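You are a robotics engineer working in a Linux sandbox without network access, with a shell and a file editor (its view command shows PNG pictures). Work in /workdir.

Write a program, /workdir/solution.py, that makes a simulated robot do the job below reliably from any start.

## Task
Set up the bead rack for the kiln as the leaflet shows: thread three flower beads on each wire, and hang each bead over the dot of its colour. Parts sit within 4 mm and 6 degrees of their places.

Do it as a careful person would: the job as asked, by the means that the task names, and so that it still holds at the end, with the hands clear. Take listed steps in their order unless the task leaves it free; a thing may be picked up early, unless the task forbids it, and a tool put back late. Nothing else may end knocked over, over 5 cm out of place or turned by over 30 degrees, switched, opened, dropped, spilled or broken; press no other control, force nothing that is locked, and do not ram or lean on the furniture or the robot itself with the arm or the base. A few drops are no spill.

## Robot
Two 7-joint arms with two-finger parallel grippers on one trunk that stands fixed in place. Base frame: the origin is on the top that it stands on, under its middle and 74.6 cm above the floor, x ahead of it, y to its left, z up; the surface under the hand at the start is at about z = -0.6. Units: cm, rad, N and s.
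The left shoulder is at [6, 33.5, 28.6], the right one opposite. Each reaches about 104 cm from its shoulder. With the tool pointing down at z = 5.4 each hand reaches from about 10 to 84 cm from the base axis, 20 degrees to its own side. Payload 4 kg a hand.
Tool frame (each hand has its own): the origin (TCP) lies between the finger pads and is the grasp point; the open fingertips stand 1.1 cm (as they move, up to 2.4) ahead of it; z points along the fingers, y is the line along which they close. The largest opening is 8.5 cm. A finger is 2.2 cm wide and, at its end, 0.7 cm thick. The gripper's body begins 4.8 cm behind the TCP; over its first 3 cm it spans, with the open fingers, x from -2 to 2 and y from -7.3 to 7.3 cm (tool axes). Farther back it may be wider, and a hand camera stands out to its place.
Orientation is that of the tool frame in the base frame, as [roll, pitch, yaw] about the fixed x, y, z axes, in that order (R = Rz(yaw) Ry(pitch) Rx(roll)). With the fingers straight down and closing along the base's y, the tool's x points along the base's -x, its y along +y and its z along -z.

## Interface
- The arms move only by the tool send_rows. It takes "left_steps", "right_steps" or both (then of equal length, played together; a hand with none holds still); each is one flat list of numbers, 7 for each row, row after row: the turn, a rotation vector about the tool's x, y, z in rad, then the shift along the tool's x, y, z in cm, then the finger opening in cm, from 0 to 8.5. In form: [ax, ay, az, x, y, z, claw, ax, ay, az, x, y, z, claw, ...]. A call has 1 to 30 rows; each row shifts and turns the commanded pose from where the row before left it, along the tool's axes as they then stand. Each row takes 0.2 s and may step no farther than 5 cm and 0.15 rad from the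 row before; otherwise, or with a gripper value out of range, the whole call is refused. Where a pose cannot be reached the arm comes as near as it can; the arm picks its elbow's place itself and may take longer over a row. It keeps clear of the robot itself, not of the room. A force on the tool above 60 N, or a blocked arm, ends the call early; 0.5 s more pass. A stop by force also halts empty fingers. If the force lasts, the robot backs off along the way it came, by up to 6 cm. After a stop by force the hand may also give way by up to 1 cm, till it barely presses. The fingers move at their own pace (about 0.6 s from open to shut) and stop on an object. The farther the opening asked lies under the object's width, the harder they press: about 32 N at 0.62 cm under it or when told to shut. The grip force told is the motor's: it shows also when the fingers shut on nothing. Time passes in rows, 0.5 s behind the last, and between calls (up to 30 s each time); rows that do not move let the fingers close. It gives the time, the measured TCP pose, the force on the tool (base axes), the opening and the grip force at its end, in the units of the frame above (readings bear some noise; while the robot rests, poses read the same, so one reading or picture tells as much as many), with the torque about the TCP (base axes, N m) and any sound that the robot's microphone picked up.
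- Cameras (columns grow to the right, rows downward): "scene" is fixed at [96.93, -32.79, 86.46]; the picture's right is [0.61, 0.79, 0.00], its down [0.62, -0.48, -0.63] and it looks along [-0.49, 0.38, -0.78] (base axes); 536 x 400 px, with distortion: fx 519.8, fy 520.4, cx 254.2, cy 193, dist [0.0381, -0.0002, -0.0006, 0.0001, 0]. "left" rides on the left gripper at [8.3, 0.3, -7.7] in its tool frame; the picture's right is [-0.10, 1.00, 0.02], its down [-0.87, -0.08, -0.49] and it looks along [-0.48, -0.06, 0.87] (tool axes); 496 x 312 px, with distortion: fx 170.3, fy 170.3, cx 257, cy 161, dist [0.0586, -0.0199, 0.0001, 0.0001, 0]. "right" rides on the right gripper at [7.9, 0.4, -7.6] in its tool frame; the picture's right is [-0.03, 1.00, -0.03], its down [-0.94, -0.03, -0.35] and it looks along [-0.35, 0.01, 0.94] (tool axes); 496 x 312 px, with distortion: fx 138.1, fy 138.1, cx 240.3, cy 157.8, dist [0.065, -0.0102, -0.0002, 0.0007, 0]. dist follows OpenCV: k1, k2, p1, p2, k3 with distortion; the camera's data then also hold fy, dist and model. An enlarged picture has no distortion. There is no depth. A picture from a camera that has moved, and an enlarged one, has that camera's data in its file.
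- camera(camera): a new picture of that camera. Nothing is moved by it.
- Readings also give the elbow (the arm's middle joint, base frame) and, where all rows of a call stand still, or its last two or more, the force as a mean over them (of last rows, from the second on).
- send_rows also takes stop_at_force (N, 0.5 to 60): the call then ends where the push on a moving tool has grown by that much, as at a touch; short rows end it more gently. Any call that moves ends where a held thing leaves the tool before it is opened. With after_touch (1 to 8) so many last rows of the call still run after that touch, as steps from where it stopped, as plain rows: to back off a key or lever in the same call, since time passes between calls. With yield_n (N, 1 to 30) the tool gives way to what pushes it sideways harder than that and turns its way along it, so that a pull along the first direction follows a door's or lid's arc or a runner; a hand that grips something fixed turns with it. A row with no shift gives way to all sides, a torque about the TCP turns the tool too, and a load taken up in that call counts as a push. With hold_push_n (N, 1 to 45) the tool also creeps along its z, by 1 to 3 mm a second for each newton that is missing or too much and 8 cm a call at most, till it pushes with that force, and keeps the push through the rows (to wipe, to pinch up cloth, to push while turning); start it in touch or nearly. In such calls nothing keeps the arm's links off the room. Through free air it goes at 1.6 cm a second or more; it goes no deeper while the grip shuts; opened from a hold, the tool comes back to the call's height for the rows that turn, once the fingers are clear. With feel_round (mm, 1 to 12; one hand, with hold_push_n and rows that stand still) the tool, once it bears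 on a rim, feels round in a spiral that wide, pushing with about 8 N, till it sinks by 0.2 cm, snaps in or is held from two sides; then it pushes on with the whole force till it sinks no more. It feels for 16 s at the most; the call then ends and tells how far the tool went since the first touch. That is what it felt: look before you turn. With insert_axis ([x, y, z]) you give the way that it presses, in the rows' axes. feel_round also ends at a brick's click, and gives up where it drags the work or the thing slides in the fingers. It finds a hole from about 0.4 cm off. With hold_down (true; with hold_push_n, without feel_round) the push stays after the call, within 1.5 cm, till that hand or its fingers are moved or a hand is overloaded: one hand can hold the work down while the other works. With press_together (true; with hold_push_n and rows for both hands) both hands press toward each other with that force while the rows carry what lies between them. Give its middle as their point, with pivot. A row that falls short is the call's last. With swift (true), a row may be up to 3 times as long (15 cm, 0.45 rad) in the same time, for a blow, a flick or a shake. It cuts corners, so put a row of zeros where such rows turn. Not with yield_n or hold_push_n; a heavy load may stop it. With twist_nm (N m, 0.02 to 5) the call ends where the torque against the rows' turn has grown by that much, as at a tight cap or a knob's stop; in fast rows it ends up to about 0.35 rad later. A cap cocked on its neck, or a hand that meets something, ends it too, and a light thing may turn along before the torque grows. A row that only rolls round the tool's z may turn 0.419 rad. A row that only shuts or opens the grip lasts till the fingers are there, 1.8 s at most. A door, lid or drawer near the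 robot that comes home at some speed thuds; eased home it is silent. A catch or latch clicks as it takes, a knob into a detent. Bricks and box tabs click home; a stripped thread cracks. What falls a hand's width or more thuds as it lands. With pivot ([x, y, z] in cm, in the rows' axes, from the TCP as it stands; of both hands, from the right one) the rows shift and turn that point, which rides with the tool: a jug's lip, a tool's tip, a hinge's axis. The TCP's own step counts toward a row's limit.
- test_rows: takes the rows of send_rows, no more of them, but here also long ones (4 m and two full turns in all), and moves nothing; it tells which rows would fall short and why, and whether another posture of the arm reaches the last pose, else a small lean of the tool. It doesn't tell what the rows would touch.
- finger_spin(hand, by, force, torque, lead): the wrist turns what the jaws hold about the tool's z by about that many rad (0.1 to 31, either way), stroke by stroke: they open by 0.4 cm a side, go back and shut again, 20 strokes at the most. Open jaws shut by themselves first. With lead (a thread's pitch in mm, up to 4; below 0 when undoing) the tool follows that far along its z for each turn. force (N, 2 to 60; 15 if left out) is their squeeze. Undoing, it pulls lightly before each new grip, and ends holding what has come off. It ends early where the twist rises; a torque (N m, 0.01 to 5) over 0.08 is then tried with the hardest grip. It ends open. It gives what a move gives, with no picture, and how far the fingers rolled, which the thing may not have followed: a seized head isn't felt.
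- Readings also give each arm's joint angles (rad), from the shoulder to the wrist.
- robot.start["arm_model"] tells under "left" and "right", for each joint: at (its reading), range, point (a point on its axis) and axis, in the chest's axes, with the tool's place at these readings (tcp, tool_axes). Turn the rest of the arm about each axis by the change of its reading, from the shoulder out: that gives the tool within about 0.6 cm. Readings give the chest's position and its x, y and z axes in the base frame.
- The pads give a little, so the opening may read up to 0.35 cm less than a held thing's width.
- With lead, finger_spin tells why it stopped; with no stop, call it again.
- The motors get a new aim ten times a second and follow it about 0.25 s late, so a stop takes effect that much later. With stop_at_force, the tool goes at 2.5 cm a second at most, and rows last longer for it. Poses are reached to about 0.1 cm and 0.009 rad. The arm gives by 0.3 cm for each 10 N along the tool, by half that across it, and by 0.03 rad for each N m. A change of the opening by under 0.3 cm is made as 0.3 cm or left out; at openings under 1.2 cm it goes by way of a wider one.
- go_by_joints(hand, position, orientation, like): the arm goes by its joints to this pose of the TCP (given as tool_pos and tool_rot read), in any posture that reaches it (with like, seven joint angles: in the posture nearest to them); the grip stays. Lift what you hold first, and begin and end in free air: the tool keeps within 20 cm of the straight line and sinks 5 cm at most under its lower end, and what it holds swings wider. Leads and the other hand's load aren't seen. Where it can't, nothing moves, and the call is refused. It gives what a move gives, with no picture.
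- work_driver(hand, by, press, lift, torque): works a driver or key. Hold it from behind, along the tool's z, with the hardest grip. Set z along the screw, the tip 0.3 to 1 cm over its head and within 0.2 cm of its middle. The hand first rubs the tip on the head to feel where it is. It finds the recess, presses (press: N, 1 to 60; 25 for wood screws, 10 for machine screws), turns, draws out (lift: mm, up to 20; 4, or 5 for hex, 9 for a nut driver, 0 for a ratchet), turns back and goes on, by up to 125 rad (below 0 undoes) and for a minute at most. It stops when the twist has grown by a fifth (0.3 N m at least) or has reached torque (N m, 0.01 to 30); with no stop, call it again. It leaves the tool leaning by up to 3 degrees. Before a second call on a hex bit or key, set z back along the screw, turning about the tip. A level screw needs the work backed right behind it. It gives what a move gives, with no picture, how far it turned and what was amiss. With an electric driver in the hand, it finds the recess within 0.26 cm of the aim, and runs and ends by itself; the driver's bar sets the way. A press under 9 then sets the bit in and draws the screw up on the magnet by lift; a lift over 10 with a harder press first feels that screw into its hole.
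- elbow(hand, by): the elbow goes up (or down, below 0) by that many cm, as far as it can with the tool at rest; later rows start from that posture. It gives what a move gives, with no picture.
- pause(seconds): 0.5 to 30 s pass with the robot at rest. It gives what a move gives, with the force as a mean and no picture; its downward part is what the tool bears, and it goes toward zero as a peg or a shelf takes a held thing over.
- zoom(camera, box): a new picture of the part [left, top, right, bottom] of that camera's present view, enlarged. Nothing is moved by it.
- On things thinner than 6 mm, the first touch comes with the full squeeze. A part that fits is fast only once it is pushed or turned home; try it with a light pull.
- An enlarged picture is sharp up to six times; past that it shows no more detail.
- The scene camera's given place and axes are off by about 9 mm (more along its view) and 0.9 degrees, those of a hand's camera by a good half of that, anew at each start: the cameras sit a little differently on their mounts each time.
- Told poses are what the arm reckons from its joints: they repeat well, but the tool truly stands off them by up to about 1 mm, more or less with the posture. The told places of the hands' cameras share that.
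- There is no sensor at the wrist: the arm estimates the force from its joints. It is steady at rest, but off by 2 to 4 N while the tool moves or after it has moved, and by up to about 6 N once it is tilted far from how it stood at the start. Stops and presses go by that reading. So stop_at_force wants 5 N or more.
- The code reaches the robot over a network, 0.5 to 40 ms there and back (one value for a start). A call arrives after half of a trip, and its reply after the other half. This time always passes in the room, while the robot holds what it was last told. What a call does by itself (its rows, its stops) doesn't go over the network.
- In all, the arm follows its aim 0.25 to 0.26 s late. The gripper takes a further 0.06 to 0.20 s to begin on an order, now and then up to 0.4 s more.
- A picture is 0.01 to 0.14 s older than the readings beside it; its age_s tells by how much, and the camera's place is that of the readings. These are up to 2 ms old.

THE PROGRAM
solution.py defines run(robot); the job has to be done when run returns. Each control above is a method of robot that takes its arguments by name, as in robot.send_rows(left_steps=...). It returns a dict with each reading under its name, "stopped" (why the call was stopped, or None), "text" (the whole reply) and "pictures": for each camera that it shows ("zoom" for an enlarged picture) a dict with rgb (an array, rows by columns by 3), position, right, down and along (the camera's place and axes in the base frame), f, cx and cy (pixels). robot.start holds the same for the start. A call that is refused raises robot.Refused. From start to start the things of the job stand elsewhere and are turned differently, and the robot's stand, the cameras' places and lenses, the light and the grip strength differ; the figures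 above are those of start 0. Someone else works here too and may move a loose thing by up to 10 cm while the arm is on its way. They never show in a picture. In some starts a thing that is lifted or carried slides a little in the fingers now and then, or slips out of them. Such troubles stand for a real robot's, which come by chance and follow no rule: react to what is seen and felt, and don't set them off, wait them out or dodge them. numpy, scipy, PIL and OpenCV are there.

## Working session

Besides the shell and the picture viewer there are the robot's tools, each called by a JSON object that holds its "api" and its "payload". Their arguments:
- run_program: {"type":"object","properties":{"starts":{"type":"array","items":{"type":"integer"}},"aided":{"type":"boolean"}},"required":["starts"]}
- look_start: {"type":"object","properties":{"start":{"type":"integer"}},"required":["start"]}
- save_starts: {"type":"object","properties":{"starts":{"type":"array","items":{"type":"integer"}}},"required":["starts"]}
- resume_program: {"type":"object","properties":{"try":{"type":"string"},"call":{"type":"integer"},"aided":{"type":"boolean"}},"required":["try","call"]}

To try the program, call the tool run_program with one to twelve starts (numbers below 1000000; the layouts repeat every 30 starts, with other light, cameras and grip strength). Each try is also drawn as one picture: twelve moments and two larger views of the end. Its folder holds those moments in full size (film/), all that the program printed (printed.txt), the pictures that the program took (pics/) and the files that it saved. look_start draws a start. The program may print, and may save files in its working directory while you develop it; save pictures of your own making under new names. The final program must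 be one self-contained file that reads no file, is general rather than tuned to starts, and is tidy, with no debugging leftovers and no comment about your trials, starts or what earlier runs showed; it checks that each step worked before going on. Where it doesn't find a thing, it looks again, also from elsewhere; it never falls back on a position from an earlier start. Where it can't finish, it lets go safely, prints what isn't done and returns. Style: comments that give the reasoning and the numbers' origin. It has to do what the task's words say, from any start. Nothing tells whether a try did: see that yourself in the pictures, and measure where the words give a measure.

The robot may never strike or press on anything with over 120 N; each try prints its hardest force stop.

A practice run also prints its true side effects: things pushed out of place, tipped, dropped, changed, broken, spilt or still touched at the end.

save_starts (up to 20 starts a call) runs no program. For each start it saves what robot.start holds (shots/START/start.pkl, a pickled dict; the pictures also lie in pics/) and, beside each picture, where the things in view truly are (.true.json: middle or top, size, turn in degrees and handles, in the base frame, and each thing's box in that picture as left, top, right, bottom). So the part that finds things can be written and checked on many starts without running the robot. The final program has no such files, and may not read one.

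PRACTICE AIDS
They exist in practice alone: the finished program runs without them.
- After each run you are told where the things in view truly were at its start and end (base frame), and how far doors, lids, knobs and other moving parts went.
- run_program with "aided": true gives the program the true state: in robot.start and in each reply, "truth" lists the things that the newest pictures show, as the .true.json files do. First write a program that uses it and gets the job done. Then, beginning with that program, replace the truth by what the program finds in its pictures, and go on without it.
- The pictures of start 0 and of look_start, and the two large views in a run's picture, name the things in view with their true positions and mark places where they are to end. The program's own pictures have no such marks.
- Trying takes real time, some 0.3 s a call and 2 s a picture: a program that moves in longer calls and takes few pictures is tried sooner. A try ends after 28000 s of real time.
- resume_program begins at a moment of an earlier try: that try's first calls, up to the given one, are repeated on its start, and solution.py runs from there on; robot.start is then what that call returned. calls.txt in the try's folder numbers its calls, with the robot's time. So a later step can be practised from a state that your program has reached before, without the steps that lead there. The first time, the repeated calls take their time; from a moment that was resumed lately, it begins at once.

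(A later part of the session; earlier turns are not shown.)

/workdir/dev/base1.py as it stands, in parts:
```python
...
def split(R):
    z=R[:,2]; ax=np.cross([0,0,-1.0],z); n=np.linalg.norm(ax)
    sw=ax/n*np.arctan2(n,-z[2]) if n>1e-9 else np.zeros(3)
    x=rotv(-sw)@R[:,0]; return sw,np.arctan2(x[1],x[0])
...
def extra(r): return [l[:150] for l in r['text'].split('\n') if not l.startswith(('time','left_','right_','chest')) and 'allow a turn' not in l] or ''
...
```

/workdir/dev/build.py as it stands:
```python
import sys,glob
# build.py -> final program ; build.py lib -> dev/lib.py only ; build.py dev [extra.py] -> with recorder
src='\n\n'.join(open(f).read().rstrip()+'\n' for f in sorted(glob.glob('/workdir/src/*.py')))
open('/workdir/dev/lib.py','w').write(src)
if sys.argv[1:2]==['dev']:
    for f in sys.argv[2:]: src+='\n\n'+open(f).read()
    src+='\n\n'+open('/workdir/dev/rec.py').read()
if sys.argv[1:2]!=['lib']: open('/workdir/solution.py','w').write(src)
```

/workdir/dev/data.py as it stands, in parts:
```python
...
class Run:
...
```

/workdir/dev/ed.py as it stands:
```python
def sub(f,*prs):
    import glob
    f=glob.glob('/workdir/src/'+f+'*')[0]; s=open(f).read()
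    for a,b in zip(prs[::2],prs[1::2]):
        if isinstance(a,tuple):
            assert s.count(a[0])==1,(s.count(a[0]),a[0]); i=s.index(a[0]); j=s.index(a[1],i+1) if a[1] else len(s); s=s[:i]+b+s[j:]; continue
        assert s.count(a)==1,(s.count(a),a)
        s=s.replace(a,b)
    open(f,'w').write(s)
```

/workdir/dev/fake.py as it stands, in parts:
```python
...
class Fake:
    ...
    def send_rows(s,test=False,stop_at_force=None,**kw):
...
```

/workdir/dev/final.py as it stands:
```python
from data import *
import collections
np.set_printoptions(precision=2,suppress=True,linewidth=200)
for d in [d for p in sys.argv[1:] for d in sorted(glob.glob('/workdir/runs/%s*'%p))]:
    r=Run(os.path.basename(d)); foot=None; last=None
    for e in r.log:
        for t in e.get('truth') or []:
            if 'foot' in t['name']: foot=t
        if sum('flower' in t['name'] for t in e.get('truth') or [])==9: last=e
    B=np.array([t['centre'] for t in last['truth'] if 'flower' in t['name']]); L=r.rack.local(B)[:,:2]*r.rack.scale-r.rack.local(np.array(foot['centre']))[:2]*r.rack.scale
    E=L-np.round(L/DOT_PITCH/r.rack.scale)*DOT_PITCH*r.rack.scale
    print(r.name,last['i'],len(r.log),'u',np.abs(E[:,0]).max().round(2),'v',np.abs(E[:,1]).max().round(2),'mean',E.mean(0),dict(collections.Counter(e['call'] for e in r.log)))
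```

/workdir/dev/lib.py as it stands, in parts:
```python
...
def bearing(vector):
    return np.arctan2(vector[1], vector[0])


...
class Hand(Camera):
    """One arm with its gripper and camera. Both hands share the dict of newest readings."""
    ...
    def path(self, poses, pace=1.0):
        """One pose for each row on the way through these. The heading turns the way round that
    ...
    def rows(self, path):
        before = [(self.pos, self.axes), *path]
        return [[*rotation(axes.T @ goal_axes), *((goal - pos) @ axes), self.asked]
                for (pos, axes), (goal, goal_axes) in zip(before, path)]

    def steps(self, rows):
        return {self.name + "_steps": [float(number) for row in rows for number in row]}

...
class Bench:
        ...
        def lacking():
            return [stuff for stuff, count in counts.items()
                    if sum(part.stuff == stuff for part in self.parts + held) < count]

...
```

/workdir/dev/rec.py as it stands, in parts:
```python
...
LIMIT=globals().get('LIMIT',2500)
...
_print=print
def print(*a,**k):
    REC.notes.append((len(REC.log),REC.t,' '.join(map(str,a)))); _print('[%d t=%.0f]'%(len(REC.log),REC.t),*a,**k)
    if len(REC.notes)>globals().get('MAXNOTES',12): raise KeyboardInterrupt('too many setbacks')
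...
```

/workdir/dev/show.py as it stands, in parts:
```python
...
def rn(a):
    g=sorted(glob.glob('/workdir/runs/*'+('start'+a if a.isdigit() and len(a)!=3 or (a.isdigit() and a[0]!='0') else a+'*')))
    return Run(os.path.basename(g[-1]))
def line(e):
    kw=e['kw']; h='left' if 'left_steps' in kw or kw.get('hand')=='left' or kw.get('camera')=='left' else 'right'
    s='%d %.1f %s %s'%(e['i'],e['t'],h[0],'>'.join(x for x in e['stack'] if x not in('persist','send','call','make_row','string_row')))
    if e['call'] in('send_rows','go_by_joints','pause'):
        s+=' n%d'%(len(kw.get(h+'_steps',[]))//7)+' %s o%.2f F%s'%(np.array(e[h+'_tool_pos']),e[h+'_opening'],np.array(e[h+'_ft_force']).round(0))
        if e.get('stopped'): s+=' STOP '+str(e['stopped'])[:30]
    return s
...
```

```bash
cd /workdir && python3 - <<'E'
import sys; sys.path.insert(0,'dev')
from ed import sub
sub('40','enough = len(self.duds) + 2 + len(pictures)','enough = len(self.duds) + 2 + len(lacking())')
E
cat dev/rec.py; cat dev/show.py; grep -h -B1 -A0 "slipped" runs/0[12]*/printed.txt | head -20
```

```text
import pickle, time, traceback, sys as _sys
class Rec:
    def __init__(s,robot):
        s._r=robot; s.start=robot.start; s.Refused=robot.Refused; s.log=[]; s.tag=''; s.t=0; s.fits=[]; s.notes=[]
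    def __getattr__(s,name):
        f=getattr(s._r,name)
        def call(**kw):
            if s.t>LIMIT: raise KeyboardInterrupt('dev time limit')
            t0=time.time(); r=f(**kw); e={k:v for k,v in r.items() if k not in('pictures',)}
            if name=='zoom':
                e['pic']={k:v for k,v in r['pictures']['zoom'].items() if k!='rgb'}
                e['corr']=_sys._getframe(1).f_locals['self'].correction.copy() if 'self' in _sys._getframe(1).f_locals else None
            e['real']=time.time()-t0; e['call']=name; e['kw']=kw; e['tag']=s.tag; e['stack']=_stack(); s.t=r.get('time',s.t); e['t']=s.t
            J=globals().get('JOB')
            if J and J.palette and name!='test_rows': e['state']=dict(parts=[_pk(p) for p in J.parts],rack=(J.rack.origin,J.rack.angle,J.rack.scale),trouble=J.trouble,hands=[([_pk(p) for p in h.load],h.load_width,h.asked) for h in(J.left,J.right)])
            s.log.append(e)
            return r
        return call
def _stack():
    st=[x.name for x in traceback.extract_stack()[:-2]]
    return st[len(st)-st[::-1].index('run'):]
LIMIT=globals().get('LIMIT',2500)
_pi=Picture.__init__
def _init(s,*a): _pi(s,*a); s.i=len(REC.log)
Picture.__init__=_init
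_fit=Part.fitted
def _pk(p): return (type(p).__name__,p.stuff,p.scale,p.centre.copy(),p.axes.copy(),p.match)
def _fitted(s,pics,pal,shifts,turns=()):
    f=_fit(s,pics,pal,shifts,turns); REC.fits.append(dict(i=len(REC.log),t=REC.t,pics=[p.i for p in pics],a=_pk(s),b=_pk(f),shifts=shifts,turns=turns,stack=_stack())); return f
Part.fitted=_fitted
_ji=Job.__init__
def _jinit(s,r):
    global JOB
    _ji(s,r); JOB=s
Job.__init__=_jinit
_print=print
def print(*a,**k):
    REC.notes.append((len(REC.log),REC.t,' '.join(map(str,a)))); _print('[%d t=%.0f]'%(len(REC.log),REC.t),*a,**k)
    if len(REC.notes)>globals().get('MAXNOTES',12): raise KeyboardInterrupt('too many setbacks')
_run=run
def run(robot):
    global REC
    REC=rec=Rec(robot); t=time.time()
    try: _run(rec)
    except KeyboardInterrupt as e: _print(e)
    except Exception: _print(''.join(traceback.format_exc().splitlines(True)[-7:]))
    finally:
        st=dict(robot.start); st['pictures']={c:dict(p,rgb=np.zeros_like(p['rgb'][:,:,:1])) for c,p in st.get('pictures',{}).items()}
        J=JOB; ex=dict(offset=globals().get('OFFSET',0),corr={c.name:c.correction for c in(J.left,J.right,J.scene)},cast={c.name:c.cast for c in(J.left,J.right,J.scene)},fits=rec.fits,notes=rec.notes,parts=[_pk(p) for p in J.parts],pal=J.palette and J.palette.__dict__)
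        if J.rack: ex['rack']=(J.rack.origin,J.rack.angle,J.rack.scale); ex['board']=(J.board.origin,J.board.angle,J.board.scale)
        try: ex['end']=robot.camera(camera='scene').get('truth')
        except Exception: pass
        pickle.dump({'start':st,'log':rec.log,'extra':ex},open('log.pkl','wb'))
        _print('real %.0f s cpu %.0f s'%(time.time()-t,time.process_time()))
# show.py RUN [from] [to] : list calls ; 
import sys
from data import *
np.set_printoptions(precision=2,suppress=True,linewidth=200)
def rn(a):
    g=sorted(glob.glob('/workdir/runs/*'+('start'+a if a.isdigit() and len(a)!=3 or (a.isdigit() and a[0]!='0') else a+'*')))
    return Run(os.path.basename(g[-1]))
def line(e):
    kw=e['kw']; h='left' if 'left_steps' in kw or kw.get('hand')=='left' or kw.get('camera')=='left' else 'right'
    s='%d %.1f %s %s'%(e['i'],e['t'],h[0],'>'.join(x for x in e['stack'] if x not in('persist','send','call','make_row','string_row')))
    if e['call'] in('send_rows','go_by_joints','pause'):
        s+=' n%d'%(len(kw.get(h+'_steps',[]))//7)+' %s o%.2f F%s'%(np.array(e[h+'_tool_pos']),e[h+'_opening'],np.array(e[h+'_ft_force']).round(0))
        if e.get('stopped'): s+=' STOP '+str(e['stopped'])[:30]
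    return s
if __name__=='__main__':
    r=rn(sys.argv[1]); a=int(sys.argv[2]) if len(sys.argv)>2 else 0; b=int(sys.argv[3]) if len(sys.argv)>3 else 10**6
    if a<0: a+=len(r.log)
    print(r.name,'rack',r.rack and (r.rack.origin,round(r.rack.angle,3),round(r.rack.scale,3)))
    for e in r.log:
        if a<=e['i']<=b:
            if e['call']!='test_rows': print(line(e))
            for f in r.extra['fits']:
                if f['i']==e['i']: print('      fit',f['b'][0],f['b'][1],f['a'][3],'->',f['b'][3],'ax',f['b'][4][:,0],'m%.2f'%f['b'][5],f['pics'])
            for n in r.extra['notes']:
                if n[0]==e['i']: print('  ***',n[2])
[98 t=92] Setback: a part slipped out of the right hand.
--
[95 t=95] Setback: a part slipped out of the right hand.
--
[329 t=309] Setback: a part slipped out of the left hand.
--
[80 t=91] Setback: a part slipped out of the left hand.
--
[75 t=76] Setback: a part slipped out of the right hand.
--
[76 t=76] Setback: a part slipped out of the right hand.
--
[365 t=361] Setback: a part slipped out of the left hand.
```

```bash
cd /workdir && grep -n "enough = " src/40_bench.py && cd dev && python3 - <<'E'
from data import *
np.set_printoptions(precision=1,suppress=True,linewidth=200)
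for d in sorted(glob.glob('/workdir/runs/0[12]*/printed.txt')):
    if 'slipped' not in open(d).read(): continue
    try: r=Run(d.split('/')[-2])
    except Exception as x: continue
    for n in r.extra['notes']:
        if 'slipped' in n[2]:
            e=r.log[n[0]-1]; h='left' if 'left_steps' in e['kw'] else 'right'
            g=[x for x in r.log[:n[0]] if 'grip' in x['stack'] and 'take' in x['stack']][-1]
            print(r.name,n[0],'dt %.1f'%(e['t']-g['t']),np.array(e[h+'_tool_pos'])-g[h+'_tool_pos'],e['stack'][2:6],str(e['stopped'])[:110])
E
```

```text
238:            enough = len(self.duds) + 2 + len(lacking())
013_start4 98 dt 2.0 [ 3.4 14.5  7.9] ['lower_plate', 'go', 'follow', 'send'] stopped in row 9 (right hand): the held thing left the tool; the commanded pose is now the measured one
017_start1 95 dt 1.1 [ 0.   0.2 10.8] ['lower_plate', 'go', 'follow', 'send'] stopped in row 4 (right hand): the held thing left the tool; the commanded pose is now the measured one
019_start22 329 dt 1.3 [-0.1  0.1 10.6] ['string_row', 'make_handy', 'set_down', 'go'] stopped in row 3 (left hand): the held thing left the tool; the commanded pose is now the measured one
020_start67 80 dt 1.4 [ 0.9  0.5 11. ] ['lower_plate', 'go', 'follow', 'send'] stopped in row 4 (left hand): the held thing left the tool; the commanded pose is now the measured one
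020_start68 75 dt 1.4 [ 0.5  4.8 11.1] ['lower_plate', 'go', 'follow', 'send'] stopped in row 5 (right hand): the held thing left the tool; the commanded pose is now the measured one
021_start98 76 dt 1.3 [ 0.4  3.  11.2] ['lower_plate', 'go', 'follow', 'send'] stopped in row 4 (right hand): the held thing left the tool; the commanded pose is now the measured one
022_start101 365 dt 1.3 [ 0.  -0.   9.4] ['string_row', 'offer_wire', 'go', 'follow'] stopped in row 4 (left hand): the held thing left the tool; the commanded pose is now the measured one
```

```bash
cd /workdir && cat > dev/inject.py <<'E'
MAXNOTES=16; LIMIT=1800
import traceback as _tb
_send=Hand.send; _F=dict(n=0,armed=None,rng=None)
def _inj(s,rows,**o):
    if _F['rng'] is None:
        _F['rng']=np.random.default_rng(int(abs(s.robot.start['left_tool_pos'][0]*1e2+s.robot.start['pictures']['scene']['position'][1]*1e4))+globals().get('SEED',0))
    rng=_F['rng']; st=[x.name for x in _tb.extract_stack()]
    if 'take' in st and 'grip' in st: _F['armed']=s
    elif s.load and 'go' in st and 'park' not in st and len(rows)>5 and _F['n']<globals().get('FAULTS',5):
        p=0
        if _F['armed'] is s: p=globals().get('PROB',dict(wire=.5,bead=.15,plate=.2))[s.load[0].name]; k=rng.integers(3,11)
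        elif 'hang_wire' in st: p=globals().get('PHANG',.2); k=rng.integers(2,len(rows))
        _F['armed']=None
        if rng.random()<p:
            _F['n']+=1; k=min(k,len(rows)-3,26); rows=[list(r) for r in rows[:k+3]]
            for r in rows[k:]: r[6]=min(8.5,s.opening+1.5)
            s.robot.send_rows(**s.steps(rows)); _print('  inject',s.load[0].name,len(s.load),k,st[-4],end=': ')
            return _send(s,[[0,0,0,0,0,0,0]])
    return _send(s,rows,**o)
Hand.send=_inj
E
python3 dev/build.py dev dev/inject.py
```

```text
(no output)
```

{"api": "run_program", "payload": {"starts": [105,106,107,108,110,112,113,117], "aided": true}}

```text
start 105: the program ran to its end; ended at 313 s after 327 calls; force stops 0; side effects: br wire3 was dropped, not set down; picture: runs/023_start105/film.png
truly, at the start (base frame, cm): notched end plate middle [53.7, -21.4, 3.6], turned -37.0 degrees; notched end plate middle [57.6, -29.5, 3.6], turned -51.0 degrees; bead wire middle [24.4, 5.2, 2.2], turned -51.0 degrees; flower bead middle [50.1, 7.0, 1.1], turned 77.0 degrees; flower bead middle [67.8, -33.9, 1.1], turned 46.0 degrees; flower bead middle [28.8, 12.6, 1.1], turned -1.0 degrees; bead wire middle [27.3, 7.5, 2.2], turned -51.0 degrees; flower bead middle [23.4, 0.5, 1.1], turned 36.0 degrees; flower bead middle [77.1, -18.2, 0.0], turned 143.0 degrees; flower bead middle [45.9, 18.6, 0.0], turned -3.0 degrees; bead wire middle [30.2, 9.8, 2.2], turned -51.0 degrees; flower bead middle [82.0, -35.5, 0.0], turned -177.0 degrees; flower bead middle [53.1, 2.8, 1.1], turned -103.0 degrees; flower bead middle [72.3, -23.1, 1.1], turned -151.0 degrees; bead rack leaflet middle [31.2, -31.9, 12.6], turned 134.0 degrees; bead rack foot middle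 [45.9, -9.7, 1.7], turned 129.0 degrees
truly, at the end (base frame, cm): notched end plate middle [41.3, -4.0, 5.0], turned -51.0 degrees; notched end plate middle [50.5, -15.6, 5.0], turned -51.0 degrees; bead wire middle [24.4, 5.2, 2.2], turned -51.0 degrees; flower bead middle [50.1, 7.0, 1.1], turned 77.0 degrees; flower bead middle [67.8, -33.9, 1.1], turned 46.0 degrees; flower bead middle [28.8, 12.6, 1.1], turned -1.0 degrees; bead wire middle [27.3, 7.5, 2.2], turned -51.0 degrees; flower bead middle [23.4, 0.5, 1.1], turned 36.0 degrees; flower bead middle [62.8, -16.4, 1.1], turned -112.0 degrees; flower bead middle [45.9, 18.6, 0.0], turned -3.0 degrees; bead wire middle [30.0, 5.6, 2.5], turned -52.0 degrees; flower bead middle [82.0, -35.5, 0.0], turned -177.0 degrees; flower bead middle [61.6, -10.0, 1.1], turned -14.0 degrees; flower bead middle [72.3, -23.1, 1.1], turned -151.0 degrees; bead rack leaflet middle [31.2, -31.9, 12.6], turned 134.0 degrees; grog cup middle [38.7, -67.8, 3.9], turned 134.0 degrees
  inject wire 1 8 hang_wire: [230 t=223] Setback: a part slipped out of the left hand.
  inject wire 1 4 hang_wire: [281 t=268] Setback: a part slipped out of the left hand.
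[326 t=308] Setback: the right hand finds no way to where it is needed.
[326 t=308] Setback: the right hand finds no way to where it is needed.
[326 t=308] Setback: the right hand finds no way to where it is needed.
[326 t=308] Setback: the right hand finds no way to where it is needed.
[326 t=308] Setback: the right hand finds no way to where it is needed.
[326 t=308] Setback: the right hand finds no way to where it is needed.
[326 t=308] Setback: the right hand finds no way to where it is needed.
[326 t=308] Setback: the right hand finds no way to where it is needed.
[326 t=308] Not done: the near wire, the middle wire, the far wire, the last check of the near wire, the last check of the middle wire
real 315 s cpu 41 s

start 106: the program ran to its end; ended at 695 s after 618 calls; force stops 0; side effects: br bead11 was dropped, not set down; picture: runs/023_start106/film.png
truly, at the start (base frame, cm): notched end plate middle [53.3, -10.9, 3.4], turned -63.0 degrees; notched end plate middle [57.4, -19.1, 3.4], turned -36.0 degrees; bead wire middle [20.1, 14.8, 1.9], turned -47.0 degrees; flower bead middle [63.1, 3.4, 0.9], turned 23.0 degrees; flower bead middle [67.8, -27.5, 0.9], turned -33.0 degrees; flower bead middle [61.0, -33.6, 0.9], turned 86.0 degrees; bead wire middle [22.9, 17.4, 1.9], turned -47.0 degrees; flower bead middle [27.6, 42.8, 0.4], turned -44.0 degrees; flower bead middle [27.2, 23.4, 0.9], turned 18.0 degrees; flower bead middle [22.9, 6.8, 0.9], turned -57.0 degrees; bead wire middle [25.8, 20.1, 1.9], turned -47.0 degrees; flower bead middle [63.8, -38.6, -0.3], turned -143.0 degrees; flower bead middle [70.9, -22.7, 0.9], turned 63.0 degrees; flower bead middle [58.6, 10.9, 0.4], turned -106.0 degrees; bead rack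 leaflet middle [25.1, -25.6, 12.3], turned 126.0 degrees; bead rack foot middle [43.6, 1.0, 1.5], turned 133.0 degrees
truly, at the end (base frame, cm): notched end plate middle [38.3, 6.7, 4.9], turned -47.0 degrees; notched end plate middle [48.9, -4.7, 4.9], turned -47.0 degrees; bead wire middle [20.2, 14.9, 1.9], turned -47.0 degrees; flower bead middle [61.8, -4.4, 0.9], turned 29.0 degrees; flower bead middle [39.9, -2.3, 6.9], turned -137.0 degrees; flower bead middle [37.0, 1.0, 6.9], turned 43.0 degrees; bead wire middle [26.0, 25.3, 0.4], turned -57.0 degrees; flower bead middle [27.7, 43.0, 0.4], turned -39.0 degrees; flower bead middle [30.3, 22.9, 0.9], turned 0.0 degrees; flower bead middle [23.0, 6.8, 0.9], turned -57.0 degrees; bead wire middle [40.0, -2.3, 7.1], turned -47.0 degrees; flower bead middle [63.8, -38.6, -0.3], turned -143.0 degrees; flower bead middle [43.1, -5.6, 6.9], turned 43.0 degrees; flower bead middle [59.6, -10.4, 0.9], turned 69.0 degrees; bead rack leaflet middle [25.1, -25.6, 12.3], turned 126.0 degrees
  inject bead 1 4 set_down: [319 t=327] Setback: a part slipped out of the left hand.
  inject wire 1 6 hang_wire: [361 t=378] Setback: a part slipped out of the left hand.
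  inject wire 1 7 offer_wire: [408 t=426] Setback: a part slipped out of the left hand.
[456 t=490] Setback: a wire had to be drawn into the open.
[496 t=540] Setback: a wire had to be drawn into the open.
[530 t=585] Setback: a wire had to be drawn into the open.
[558 t=616] Setback: the fingers met something beside a wire.
[574 t=637] Setback: the fingers met something beside a wire.
[590 t=659] Setback: the fingers met something beside a wire.
[606 t=680] Setback: the fingers met something beside a wire.
[617 t=695] Not done: the middle wire, the far wire, the last check of the near wire, the last check of the middle wire
real 845 s cpu 57 s

start 107: the program ran to its end; ended at 480 s after 417 calls; force stops 0; side effects: br wire3 was dropped, not set down; picture: runs/023_start107/film.png
truly, at the start (base frame, cm): notched end plate middle [41.0, -9.3, 4.0], turned -72.0 degrees; notched end plate middle [41.3, -17.8, 4.0], turned -107.0 degrees; bead wire middle [39.5, 32.7, 2.6], turned -91.0 degrees; flower bead middle [53.4, -32.1, 1.5], turned 103.0 degrees; flower bead middle [62.1, -2.4, 1.5], turned 8.0 degrees; flower bead middle [58.9, -27.2, 1.5], turned 35.0 degrees; bead wire middle [43.4, 32.6, 2.6], turned -91.0 degrees; flower bead middle [50.1, 42.7, 1.5], turned -115.0 degrees; flower bead middle [61.0, -21.4, 1.5], turned -113.0 degrees; flower bead middle [60.2, 2.9, 1.5], turned 117.0 degrees; bead wire middle [47.4, 32.5, 2.6], turned -91.0 degrees; flower bead middle [38.9, -22.4, 1.5], turned -155.0 degrees; flower bead middle [56.5, 32.3, 1.5], turned 50.0 degrees; flower bead middle [62.7, 7.2, 1.5], turned 129.0 degrees; bead rack foot middle [46.6, 6.1, 2.1], turned 89.0 degrees; bead rack board middle [49.1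, 6.0, 1.5], turned 89.0 degrees
truly, at the end (base frame, cm): notched end plate middle [46.5, -1.7, 5.6], turned -92.0 degrees; notched end plate middle [46.9, 14.0, 5.6], turned -92.0 degrees; bead wire middle [39.5, 32.7, 2.6], turned -91.0 degrees; flower bead middle [53.4, -32.1, 1.5], turned 103.0 degrees; flower bead middle [62.1, -2.4, 1.5], turned 8.0 degrees; flower bead middle [58.9, -27.2, 1.5], turned 35.0 degrees; bead wire middle [43.4, 32.6, 2.6], turned -91.0 degrees; flower bead middle [50.1, 42.7, 1.5], turned -115.0 degrees; flower bead middle [61.0, -21.4, 1.5], turned -113.0 degrees; flower bead middle [60.2, 2.9, 1.5], turned 117.0 degrees; bead wire middle [49.1, 31.0, 2.3], turned -111.0 degrees; flower bead middle [38.9, -22.4, 1.5], turned -155.0 degrees; flower bead middle [56.5, 32.3, 1.5], turned 50.0 degrees; flower bead middle [62.7, 7.2, 1.5], turned 129.0 degrees; brush pot middle [29.1, 63.3, 4.6], turned 69.0 degrees
  inject plate 1 4 lower_plate: [76 t=78] Setback: a part slipped out of the right hand.
[123 t=134] Setback: a plate had to be drawn into the open.
[138 t=145] Setback: a part slipped out of the right hand.
[157 t=165] Setback: a part slipped out of the right hand.
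  inject wire 1 6 offer_wire: [287 t=276] Setback: a part slipped out of the left hand.
[312 t=295] Setback: a wire is not where it was.
[322 t=304] Setback: a wire is not where it was.
[335 t=342] Setback: a wire had to be drawn into the open.
[348 t=354] Setback: a wire is not where it was.
[361 t=389] Setback: a wire had to be drawn into the open.
[374 t=420] Setback: a wire had to be drawn into the open.
[384 t=430] Setback: a wire is not where it was.
[397 t=462] Setback: a wire had to be drawn into the open.
[407 t=471] Setback: a wire is not where it was.
[416 t=480] Not done: the near wire, the middle wire, the far wire, the last check of the near wire, the last check of the middle wire
real 525 s cpu 101 s

start 108: the program ran to its end; ended at 373 s after 327 calls; force stops 0; side effects: br wire3 was dropped, not set down; picture: runs/023_start108/film.png
truly, at the start (base frame, cm): notched end plate middle [44.7, -13.3, 4.1], turned -98.0 degrees; notched end plate middle [45.5, -18.7, 4.1], turned -97.0 degrees; bead wire middle [44.4, 31.1, 2.6], turned -95.0 degrees; flower bead middle [59.8, -32.5, 1.6], turned -88.0 degrees; flower bead middle [63.3, 21.9, 1.6], turned -48.0 degrees; flower bead middle [41.8, 36.6, 1.6], turned -87.0 degrees; bead wire middle [48.3, 30.8, 2.6], turned -95.0 degrees; flower bead middle [40.3, -33.6, 1.6], turned -10.0 degrees; flower bead middle [67.4, 25.2, 1.6], turned 87.0 degrees; flower bead middle [66.6, -3.5, 1.2], turned 8.0 degrees; bead wire middle [52.1, 30.4, 2.6], turned -95.0 degrees; flower bead middle [36.9, -25.1, 1.6], turned 161.0 degrees; flower bead middle [46.6, -28.7, 1.6], turned -143.0 degrees; flower bead middle [59.2, -10.7, 1.6], turned 115.0 degrees; bead rack foot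 middle [49.6, 4.4, 2.1], turned 85.0 degrees; bead rack leaflet middle [20.7, 5.4, 13.0], turned 91.0 degrees
truly, at the end (base frame, cm): notched end plate middle [50.4, 12.1, 5.6], turned -95.0 degrees; notched end plate middle [49.0, -3.2, 5.6], turned -95.0 degrees; bead wire middle [44.4, 31.1, 2.6], turned -95.0 degrees; flower bead middle [59.8, -32.5, 1.6], turned -88.0 degrees; flower bead middle [63.3, 21.9, 1.6], turned -48.0 degrees; flower bead middle [41.8, 36.6, 1.6], turned -87.0 degrees; bead wire middle [48.3, 30.8, 2.6], turned -95.0 degrees; flower bead middle [40.3, -33.6, 1.6], turned -10.0 degrees; flower bead middle [67.4, 25.2, 1.6], turned 87.0 degrees; flower bead middle [66.6, -3.5, 1.2], turned 8.0 degrees; bead wire middle [57.8, 26.9, 1.1], turned -124.0 degrees; flower bead middle [36.9, -25.1, 1.6], turned 161.0 degrees; flower bead middle [46.6, -28.7, 1.6], turned -143.0 degrees; flower bead middle [59.2, -10.7, 1.6], turned 115.0 degrees; grog cup middle [26.1, 45.2, 4.2], turned 25.0 degrees
  inject wire 1 9 offer_wire: [197 t=185] Setback: a part slipped out of the left hand.
[222 t=203] Setback: a wire is not where it was.
[232 t=213] Setback: a wire is not where it was.
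[245 t=249] Setback: a wire had to be drawn into the open.
[258 t=267] Setback: a wire had to be drawn into the open.
[271 t=285] Setback: a wire had to be drawn into the open.
[281 t=300] Setback: a wire is not where it was.
[295 t=336] Setback: a wire had to be drawn into the open.
[306 t=351] Setback: a wire is not where it was.
[316 t=361] Setback: a wire is not where it was.
[326 t=373] Not done: the near wire, the middle wire, the far wire, the last check of the near wire, the last check of the middle wire
real 374 s cpu 56 s

start 110: the program ran to its end; ended at 1277 s after 1209 calls; force stops 0; side effects: none; picture: runs/023_start110/film.png
truly, at the start (base frame, cm): notched end plate middle [44.6, -17.1, 4.2], turned 88.0 degrees; notched end plate middle [42.7, -26.5, 4.2], turned -119.0 degrees; bead wire middle [41.7, 26.1, 2.7], turned -93.0 degrees; flower bead middle [59.3, 16.0, 1.6], turned -5.0 degrees; flower bead middle [61.7, -25.5, 1.6], turned 34.0 degrees; flower bead middle [58.9, -33.0, 1.6], turned -12.0 degrees; bead wire middle [45.6, 25.9, 2.7], turned -93.0 degrees; flower bead middle [59.6, -19.4, 1.6], turned 54.0 degrees; flower bead middle [67.3, 30.6, 1.6], turned -55.0 degrees; flower bead middle [65.0, 9.2, 1.6], turned -38.0 degrees; bead wire middle [49.6, 25.6, 2.7], turned -93.0 degrees; flower bead middle [36.4, -32.4, 1.6], turned 138.0 degrees; flower bead middle [53.8, 37.3, 1.6], turned -65.0 degrees; flower bead middle [60.7, -40.2, 1.6], turned 44.0 degrees; bead rack foot middle [48.0, -1.2, 2.2], turned 87.0 degrees; bead rack board middle [50.4, -1.3, 1.6], turned 87.0 degrees
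truly, at the end (base frame, cm): notched end plate middle [48.5, 6.8, 5.8], turned 86.0 degrees; notched end plate middle [47.5, -9.2, 5.8], turned -93.0 degrees; bead wire middle [53.0, -1.6, 8.1], turned -93.0 degrees; flower bead middle [48.3, 3.5, 7.9], turned -4.0 degrees; flower bead middle [47.7, -5.6, 7.9], turned 176.0 degrees; flower bead middle [43.4, 3.7, 7.9], turned 176.0 degrees; bead wire middle [48.0, -1.1, 8.1], turned -94.0 degrees; flower bead middle [43.1, -0.9, 7.9], turned 176.0 degrees; flower bead middle [52.8, -6.1, 7.9], turned -4.0 degrees; flower bead middle [42.8, -5.5, 7.9], turned 176.0 degrees; bead wire middle [43.1, -0.9, 8.1], turned 86.0 degrees; flower bead middle [47.9, -1.0, 7.9], turned 176.0 degrees; flower bead middle [53.0, -1.4, 7.9], turned 176.0 degrees; flower bead middle [53.3, 3.1, 7.9], turned 176.0 degrees; glaze jar middle [51.5, -61.1, 4.7], turned 35.0 degrees
  inject bead 1 8 thread: [241 t=240] Setback: a part slipped out of the right hand.
  inject wire 4 10 hang_wire: [286 t=287] Setback: a part slipped out of the left hand.
  inject wire 2 4 shed_beads: [643 t=630] Setback: a part slipped out of the left hand.
[694 t=669] Setback: a wire is not where it was.
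[711 t=701] Setback: a wire had to be drawn into the open.
[723 t=715] Setback: a wire is not where it was.
[738 t=741] Setback: a wire is not where it was.
  inject bead 1 8 thread: [769 t=779] Setback: a part slipped out of the right hand.
  inject bead 1 7 set_down: [908 t=931] Setback: a part slipped out of the left hand.
[1208 t=1277] The rack is set up.
real 1757 s cpu 92 s

start 112: the program ran to its end; ended at 948 s after 922 calls; force stops 0; side effects: none; picture: runs/023_start112/film.png
truly, at the start (base frame, cm): notched end plate middle [46.0, -16.3, 3.4], turned -112.0 degrees; notched end plate middle [43.5, -22.6, 3.4], turned -117.0 degrees; bead wire middle [39.1, 23.8, 2.0], turned -88.0 degrees; flower bead middle [37.8, -39.9, 0.9], turned 140.0 degrees; flower bead middle [35.2, 29.0, 0.9], turned -120.0 degrees; flower bead middle [36.5, -7.3, 0.9], turned -49.0 degrees; bead wire middle [42.9, 24.0, 2.0], turned -88.0 degrees; flower bead middle [64.1, -35.8, 0.9], turned 29.0 degrees; flower bead middle [49.8, -37.9, 0.9], turned -108.0 degrees; flower bead middle [65.3, 16.9, 0.4], turned -85.0 degrees; bead wire middle [46.7, 24.1, 2.0], turned -88.0 degrees; flower bead middle [67.4, -24.6, -0.2], turned 47.0 degrees; flower bead middle [57.2, 32.8, 0.9], turned 131.0 degrees; flower bead middle [33.7, 13.7, -0.2], turned 30.0 degrees; bead rack foot middle [47.7, -1.4, 1.5], turned 92.0 degrees; bead rack board middle [50.1, -1.3, 0.9], turned 92.0 degrees
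truly, at the end (base frame, cm): notched end plate middle [47.5, 6.1, 4.9], turned -87.0 degrees; notched end plate middle [48.1, -9.0, 4.9], turned -88.0 degrees; bead wire middle [52.5, -1.1, 7.1], turned -88.0 degrees; flower bead middle [43.3, -5.9, 6.9], turned 3.0 degrees; flower bead middle [52.4, 3.1, 6.9], turned -177.0 degrees; flower bead middle [52.7, -5.5, 6.9], turned -178.0 degrees; bead wire middle [47.8, -1.4, 7.1], turned 92.0 degrees; flower bead middle [43.1, -1.4, 6.9], turned 3.0 degrees; flower bead middle [47.8, -1.4, 6.9], turned -178.0 degrees; flower bead middle [47.7, 3.0, 6.9], turned 2.0 degrees; bead wire middle [43.1, -1.5, 7.1], turned -87.0 degrees; flower bead middle [42.9, 2.9, 6.9], turned 3.0 degrees; flower bead middle [52.5, -1.2, 6.9], turned 2.0 degrees; flower bead middle [48.0, -5.8, 6.9], turned 2.0 degrees; brush pot middle [56.0, -59.1, 4.2], turned 121.0 degrees
  inject wire 1 7 offer_wire: [197 t=186] Setback: a part slipped out of the left hand.
[244 t=227] Setback: the fingers did not close on a wire.
  inject bead 1 9 thread: [290 t=274] Setback: a part slipped out of the right hand.
  inject wire 1 8 offer_wire: [481 t=477] Setback: a part slipped out of the left hand.
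  inject wire 1 10 offer_wire: [521 t=517] Setback: a part slipped out of the left hand.
  inject wire 1 7 hang_wire: [560 t=552] Setback: a part slipped out of the left hand.
[767 t=786] Setback: a bead is not where it was.
[921 t=948] The rack is set up.
real 1262 s cpu 63 s

start 113: the program ran to its end; ended at 327 s after 296 calls; force stops 0; side effects: none; picture: runs/023_start113/film.png
truly, at the start (base frame, cm): notched end plate middle [48.5, -14.3, 3.8], turned -93.0 degrees; notched end plate middle [48.7, -23.7, 3.8], turned 50.0 degrees; bead wire middle [43.9, 26.6, 2.4], turned -89.0 degrees; flower bead middle [49.2, 38.1, 1.3], turned 135.0 degrees; flower bead middle [54.8, 16.1, 1.3], turned 128.0 degrees; flower bead middle [65.4, -5.9, 1.3], turned -124.0 degrees; bead wire middle [47.7, 26.6, 2.4], turned -89.0 degrees; flower bead middle [48.3, -38.7, 1.3], turned 3.0 degrees; flower bead middle [48.6, 26.6, 1.3], turned 98.0 degrees; flower bead middle [67.5, -34.7, 1.3], turned -63.0 degrees; bead wire middle [51.5, 26.7, 2.4], turned -89.0 degrees; flower bead middle [65.6, -23.5, 1.3], turned -114.0 degrees; flower bead middle [50.7, -41.1, 0.8], turned -6.0 degrees; flower bead middle [39.0, 7.4, 0.9], turned 90.0 degrees; bead rack leaflet middle [23.3, 3.0, 12.8], turned 100.0 degrees; bead rack foot middle [51.8, 0.8, 1.9], turned 91.0 degrees
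truly, at the end (base frame, cm): notched end plate middle [51.7, 8.4, 5.3], turned -89.0 degrees; notched end plate middle [51.9, -6.9, 5.3], turned 91.0 degrees; bead wire middle [43.9, 26.6, 2.4], turned -89.0 degrees; flower bead middle [49.2, 38.1, 1.3], turned 135.0 degrees; flower bead middle [54.8, 16.1, 1.3], turned 128.0 degrees; flower bead middle [65.4, -5.9, 1.3], turned -124.0 degrees; bead wire middle [47.7, 26.3, 2.4], turned -89.0 degrees; flower bead middle [48.3, -38.7, 1.3], turned 3.0 degrees; flower bead middle [48.6, 26.6, 1.3], turned 98.0 degrees; flower bead middle [67.5, -34.7, 1.3], turned -63.0 degrees; bead wire middle [51.5, 26.7, 2.4], turned -89.0 degrees; flower bead middle [65.6, -23.5, 1.3], turned -114.0 degrees; flower bead middle [50.7, -41.1, 0.8], turned -6.0 degrees; flower bead middle [39.0, 7.4, 0.9], turned 90.0 degrees; brush pot middle [62.4, -55.1, 4.5], turned -56.0 degrees
  inject wire 1 3 offer_wire: [198 t=183] Setback: a part slipped out of the left hand.
[226 t=209] Setback: the fingers did not close on a wire.
[236 t=218] Setback: a wire is not where it was.
[246 t=228] Setback: a wire is not where it was.
[258 t=245] Setback: a wire is not where it was.
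[273 t=263] Setback: the fingers did not close on a wire.
[295 t=324] Setback: the right hand finds no way to where it is needed.
[295 t=324] Setback: the right hand finds no way to where it is needed.
[295 t=324] Setback: the right hand finds no way to where it is needed.
[295 t=324] Setback: the right hand finds no way to where it is needed.
[295 t=324] Not done: the near wire, the middle wire, the far wire, the last check of the near wire, the last check of the middle wire
real 354 s cpu 82 s

start 117: the program ran to its end; ended at 455 s after 459 calls; force stops 0; side effects: br wire2 on the floor; picture: runs/023_start117/film.png
truly, at the start (base frame, cm): notched end plate middle [41.6, -12.3, 3.8], turned -53.0 degrees; notched end plate middle [40.6, -18.6, 3.8], turned 139.0 degrees; bead wire middle [34.3, 28.2, 2.4], turned -85.0 degrees; flower bead middle [64.4, -18.4, 0.2], turned 38.0 degrees; flower bead middle [59.9, -26.8, 1.3], turned -147.0 degrees; flower bead middle [55.6, 2.3, 1.3], turned -42.0 degrees; bead wire middle [38.1, 28.6, 2.4], turned -85.0 degrees; flower bead middle [55.1, 48.0, 0.2], turned 163.0 degrees; flower bead middle [61.9, -33.3, 1.3], turned -48.0 degrees; flower bead middle [56.0, -5.8, 1.3], turned 114.0 degrees; bead wire middle [41.8, 28.9, 2.4], turned -85.0 degrees; flower bead middle [51.1, -38.9, 0.2], turned -88.0 degrees; flower bead middle [38.3, 40.4, 1.3], turned -166.0 degrees; flower bead middle [29.8, 11.1, 0.2], turned 60.0 degrees; bead rack leaflet middle [17.8, -5.2, 12.8], turned 98.0 degrees; bead rack foot middle [44.1, 3.8, 1.9], turned 95.0 degrees
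truly, at the end (base frame, cm): notched end plate middle [43.3, 11.2, 5.3], turned -84.0 degrees; notched end plate middle [44.8, -3.7, 5.3], turned 96.0 degrees; bead wire middle [34.3, 28.2, 2.4], turned -85.0 degrees; flower bead middle [64.4, -18.4, 0.2], turned 38.0 degrees; flower bead middle [39.3, 3.3, 7.2], turned -175.0 degrees; flower bead middle [38.9, 7.5, 7.2], turned -175.0 degrees; bead wire middle [128.4, 21.4, -77.9], turned -158.0 degrees; flower bead middle [55.1, 48.0, 0.2], turned 163.0 degrees; flower bead middle [61.9, -33.3, 1.3], turned -48.0 degrees; flower bead middle [39.7, -1.0, 7.2], turned -175.0 degrees; bead wire middle [39.4, 3.3, 7.4], turned -85.0 degrees; flower bead middle [51.1, -38.9, 0.2], turned -88.0 degrees; flower bead middle [38.3, 40.4, 1.3], turned -166.0 degrees; flower bead middle [55.0, -11.2, 1.3], turned 91.0 degrees; grog cup middle [27.1, 54.6, 4.1], turned 70.0 degrees
[229 t=219] Setback: a bead is not where it was.
  inject wire 1 5 offer_wire: [353 t=350] Setback: a part slipped out of the left hand.
[376 t=370] Setback: a wire is not where it was.
[386 t=379] Setback: a wire is not where it was.
  inject wire 2 5 shed_beads: [418 t=415] Setback: a part slipped out of the left hand.
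[453 t=444] Setback: the left hand finds no way to where it is needed.
[454 t=446] Setback: the left hand finds no way to where it is needed.
[455 t=447] Setback: the left hand finds no way to where it is needed.
[456 t=449] Setback: the left hand finds no way to where it is needed.
[456 t=449] Setback: the left hand finds no way to where it is needed.
[456 t=449] Setback: the left hand finds no way to where it is needed.
[458 t=455] Not done: the middle wire, the far wire, the last check of the near wire, the last check of the middle wire
real 590 s cpu 42 s
```

```bash
cd /workdir && cd dev && cat > brief.py <<'E'
# brief.py START from to : fits, notes, grips and true wire changes
from show import *
r=rn(sys.argv[1]); a,b=map(int,sys.argv[2:4]); what=sys.argv[4] if len(sys.argv)>4 else 'wire'; old=set()
np.set_printoptions(precision=1)
for e in r.log:
    W={(tuple(t['centre']),t['yaw'],t.get('tilt')) for t in e.get('truth') or [] if what in t['name']}
    if a<=e['i']<=b:
        if e['call']=='zoom' and W-old: print('   T',*['%s y%d t%s'%(np.array(w[0]),w[1],w[2]) for w in W-old]); old|=W
        if e.get('stopped') or 'grip' in e['stack']: print(line(e)[:150])
        for f in r.extra['fits']:
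            if f['i']==e['i'] and (f['b'][5]>.4 or not {'spot_level','beads_on'}&set(f['stack'])): print(e['i'],[s for s in f['stack'] if s[0]!='<'][-1],f['b'][0],f['b'][1][0],f['a'][3],'>',f['b'][3],'y%d t%d'%(np.degrees(bearing(f['b'][4][:,0])),np.degrees(np.arcsin(f['b'][4][2,0]))),'m%.2f'%f['b'][5],f['pics'] if len(f['pics'])>1 else '')
        for n in r.extra['notes']:
            if n[0]==e['i']: print('***',n[2][9:])
E
python3 brief.py 108 197 282
```

```text
*** a part slipped out of the left hand.
   T [55.9 28.2  2.7] y-129 t12 [48.3 30.8  2.6] y-95 t15 [44.4 31.1  2.6] y-95 t15
204 inspect Wire s [54.4  3.9  7.9] > [54.7 10.4 13.6] y-93 t31 m0.32 [201, 204]
207 inspect Wire s [54.7 10.4 13.6] > [55.1 20.1 12.4] y-93 t50 m0.58 [201, 204, 207]
213 inspect Wire s [49.6  4.4  7.9] > [49.5  5.8  8.6] y-93 t-5 m0.25 [210, 213]
219 inspect Wire s [44.8  4.8  7.9] > [44.7  6.1  5.7] y-94 t12 m0.26 [216, 219]
222 take Wire s [55.1 20.1 12.4] > [54.4 20.1 12.5] y-95 t50 m0.21 
*** a wire is not where it was.
229 inspect Wire s [55.1 20.1 12.4] > [55.5 25.  10.5] y-89 t71 m0.59 [226, 229]
232 take Wire s [55.5 25.  10.5] > [54.7 25.1 10.4] y-93 t71 m0.22 
*** a wire is not where it was.
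239 inspect Wire s [55.5 25.  10.5] > [55.9 26.6 10.5] y-89 t78 m0.49 [236, 239]
*** a wire had to be drawn into the open.
252 inspect Wire s [56.3 30.6 10.5] > [56.2 28.7  6.5] y124 t89 m0.52 [249, 252]
*** a wire had to be drawn into the open.
265 inspect Wire s [56.6 32.7  6.5] > [57.6 30.6  5.7] y130 t86 m0.50 [262, 265]
*** a wire had to be drawn into the open.
278 inspect Wire s [53.8 31.7  5.7] > [50.3 36.8  6.7] y-49 t63 m0.77 [275, 278]
281 take Wire s [50.3 36.8  6.7] > [50.3 36.7  6.7] y-44 t63 m0.15 
*** a wire is not where it was.
```

```bash
cd /workdir/dev && cat pv.py | head -20; python3 pv.py 108 3 207 226 229 249 275 278
```

```text
# pv.py RUN cols i j k ... : pictures with the fits that used them overlaid
import sys
from show import *
r=rn(sys.argv[1]); ims=[]; L=[]
for a in sys.argv[3:]:
    raw=a.endswith('r'); i=int(a.rstrip('r')); p=r.pic(r.log[i-1]); im=bgr(p); lab=str(i)
    if not raw:
      for f in r.extra['fits']:
        if i in f['pics']:
            b=f['b']; part=globals()[b[0]](*b[1:5]); overlay(p,part,im); lab+=' %s%.2f'%(b[1][0],b[5])
    ims.append(im); L.append(lab)
mont(ims,int(sys.argv[2]),labels=L)
```

View /workdir/dev/v.png

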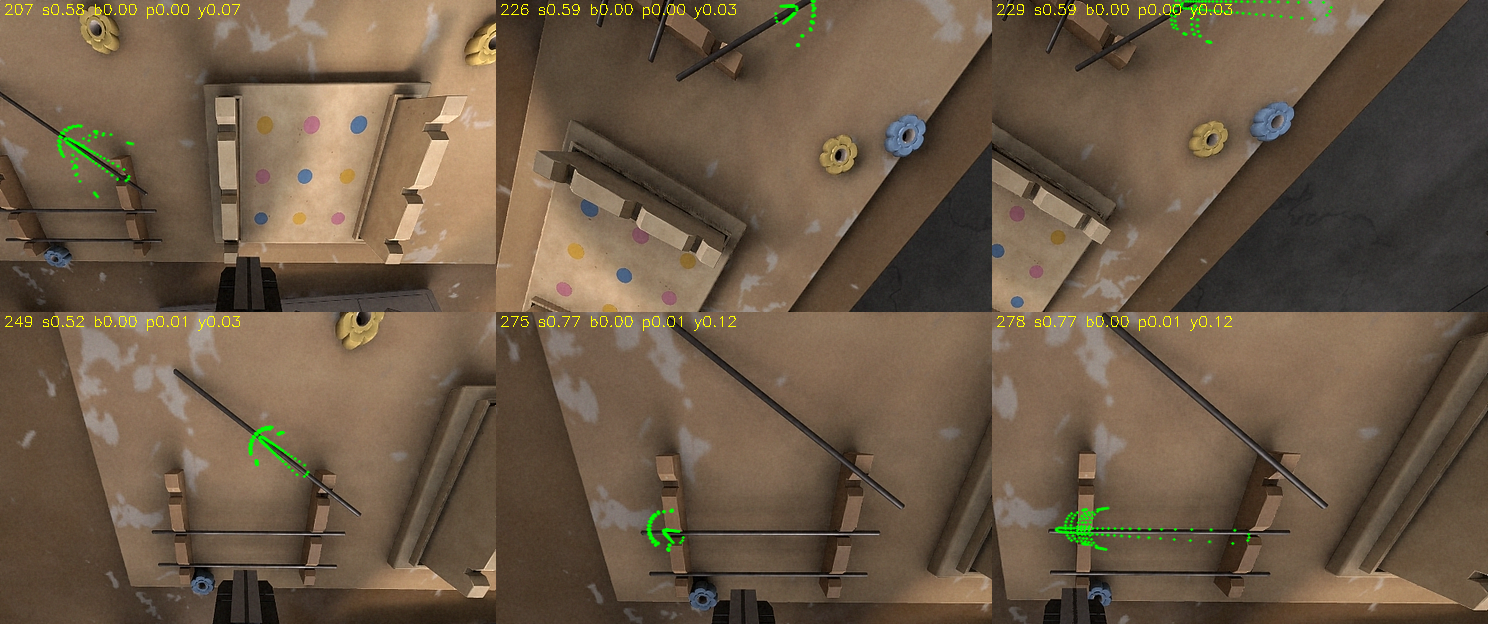

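```bash
cd /workdir/dev && for a in "105 281 326" "106 408 575" "113 198 275"; do echo == $a; python3 brief.py $a | grep -v "spot_level" | uniq; done
```

```text
== 105 281 326
*** a part slipped out of the left hand.
   T [30.   5.6  2.5] y-52 t19 [27.3  7.5  2.2] y-51 t15 [24.4  5.2  2.2] y-51 t15
290 inspect Wire s [49.4 -6.9  7.2] > [50.7 -7.9  6. ] y-49 t-11 m0.22 [287, 290]
296 inspect Wire s [45.8 -9.8  7.2] > [42.4 -5.  10.8] y-52 t14 m0.33 [293, 296]
299 inspect Wire s [42.4 -5.  10.8] > [42.6 -5.7  9.7] y-51 t7 m0.24 [293, 296, 299]
305 inspect Wire s [ 42.2 -12.7   7.2] > [ 45.  -17.2  13.2] y-49 t9 m0.28 [302, 305]
308 inspect Wire s [ 45.  -17.2  13.2] > [ 45.9 -18.1  11.9] y-49 t-3 m0.24 [302, 305, 308]
324 inspect Wire s [ 52.2 -13.8   2.1] > [ 49.2 -17.5  -1.6] y-141 t0 m0.58 [321, 324]
324 beads_on ThreadedBead y [ 49.2 -17.5   2. ] > [ 42.4 -22.6   2. ] y-141 t0 m0.52 [321, 324]
*** the right hand finds no way to where it is needed.
***  the near wire, the middle wire, the far wire, the last check of the near wire, the last check of the middle wire
== 106 408 575
*** a part slipped out of the left hand.
   T [39.9 -2.4  7.1] y-47 t15 [20.1 14.8  1.9] y-47 t15 [23.9 24.8  0.4] y-57 t15
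415 inspect Wire s [47.1  4.4  7.2] > [47.3  3.8 12. ] y-46 t-34 m0.22 [412, 415]
421 inspect Wire s [43.5  1.   7.2] > [43.6  0.9 11.8] y-47 t29 m0.24 [418, 421]
433 inspect Wire s [27.8  6.8  1.9] > [21.8 12.9  2. ] y133 t-1 m0.68 [430, 433]
446 inspect Wire s [24.4 25.2  1.9] > [23.8 24.7  0.4] y122 t0 m0.92 [443, 446]
*** a wire had to be drawn into the open.
   T [20.2 14.9  1.9] y-47 t15 [24.6 25.2  0.4] y-57 t105 [40.  -2.4  7.1] y-47 t15
465 inspect Wire s [36.  29.3  0.4] > [33.2 34.6  4.1] y121 t-23 m0.36 [462, 465]
468 inspect Wire s [33.2 34.6  4.1] > [29.5 41.1  1.9] y123 t-52 m0.34 [462, 465, 468]
480 inspect Wire s [27.9  6.8  1.9] > [21.7 13.3  2.1] y134 t-3 m0.68 [477, 480]
486 inspect Wire s [25.5 25.3  1.9] > [24.5 25.2  0.4] y122 t0 m0.95 [483, 486]
*** a wire had to be drawn into the open.
   T [40.  -2.3  7.1] y-47 t15 [25.3 25.4  0.4] y-57 t135
505 inspect Wire s [37.4 27.3  0.4] > [34.9 31.4  5.9] y123 t-18 m0.31 [502, 505]
508 inspect Wire s [34.9 31.4  5.9] > [35.4 30.4  6.7] y124 t-17 m0.21 [502, 505, 508]
520 inspect Wire s [26.7 24.6  1.9] > [25.2 25.4  0.5] y122 t0 m0.96 [517, 520]
*** a wire had to be drawn into the open.
   T [26.  25.3  0.4] y-57 t15
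539 inspect Wire s [38.2 25.   0.4] > [35.5 29.7  3. ] y122 t16 m0.09 [536, 539]
551 inspect Wire s [27.5 24.4  1.9] > [25.9 25.3  0.3] y123 t0 m0.96 [548, 551]
556 take Wire s [25.9 25.3  0.4] > [26.  25.3  0.4] y123 t0 m0.87 
558 615.5 l take_wire>take>feel>_inj n6 [29.1 20.6  4. ] o1.48 F[0. 0. 0.] STOP stopped in row 5 (left hand): 
*** the fingers met something beside a wire.
567 inspect Wire s [25.9 25.3  0.4] > [25.9 25.3  0.3] y123 t0 m0.97 [564, 567]
572 take Wire s [25.9 25.3  0.4] > [25.9 25.4  0.4] y123 t0 m0.86 
574 637.1 l take_wire>take>feel>_inj n6 [29.  20.8  4. ] o1.48 F[2. 0. 1.] STOP stopped in row 4 (left hand): 
*** the fingers met something beside a wire.
== 113 198 275
*** a part slipped out of the left hand.
   T [43.9 26.6  2.4] y-89 t15 [51.5 26.7  2.4] y-89 t15 [47.7 26.3  2.4] y-89 t45
205 inspect Wire s [56.6  0.8  7.6] > [56.6 -2.8 12. ] y-91 t7 m0.27 [202, 205]
211 inspect Wire s [51.8  0.8  7.6] > [52.4  9.6 13.3] y-87 t34 m0.37 [208, 211]
214 inspect Wire s [52.4  9.6 13.3] > [52.3 18.5 10.5] y-83 t50 m0.66 [208, 211, 214]
220 inspect Wire s [47.   0.7  7.6] > [46.7  1.9  5.4] y-88 t12 m0.23 [217, 220]
223 take Wire s [52.3 18.5 10.5] > [51.5 18.3 10.7] y-88 t50 m0.35 
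226 208.7 l take_wire>take>grip>_inj n1 [51.4 17.6 14.2] o0.00 F[ 0.  0. -1.]
*** the fingers did not close on a wire.
233 inspect Wire s [52.3 18.5 10.5] > [51.8 19.4 11.5] y-79 t81 m0.65 [230, 233]
236 take Wire s [51.8 19.4 11.5] > [51.2 19.4 11.2] y-95 t80 m0.17 
*** a wire is not where it was.
243 inspect Wire s [51.8 19.4 11.5] > [51.6 20.2  5.5] y-80 t76 m0.54 [240, 243]
246 take Wire s [51.6 20.2  5.5] > [52.3 20.2  5.7] y-74 t76 m0.16 
*** a wire is not where it was.
254 inspect Wire s [51.6 20.2  5.5] > [51.6 21.1  6.8] y60 t85 m0.59 [251, 254]
258 take Wire s [51.6 21.1  6.8] > [52.2 20.8  7.1] y82 t85 m0.09 
*** a wire is not where it was.
265 inspect Wire s [51.6 21.1  6.8] > [51.3 20.2  8.4] y-138 t88 m0.54 [262, 265]
270 take Wire s [51.3 20.2  8.4] > [50.8 20.8  9.2] y-75 t86 m0.42 
273 263.1 l take_wire>take>grip>_inj n1 [51.9 22.   6.8] o0.00 F[-2. -7. -1.]
*** the fingers did not close on a wire.
```

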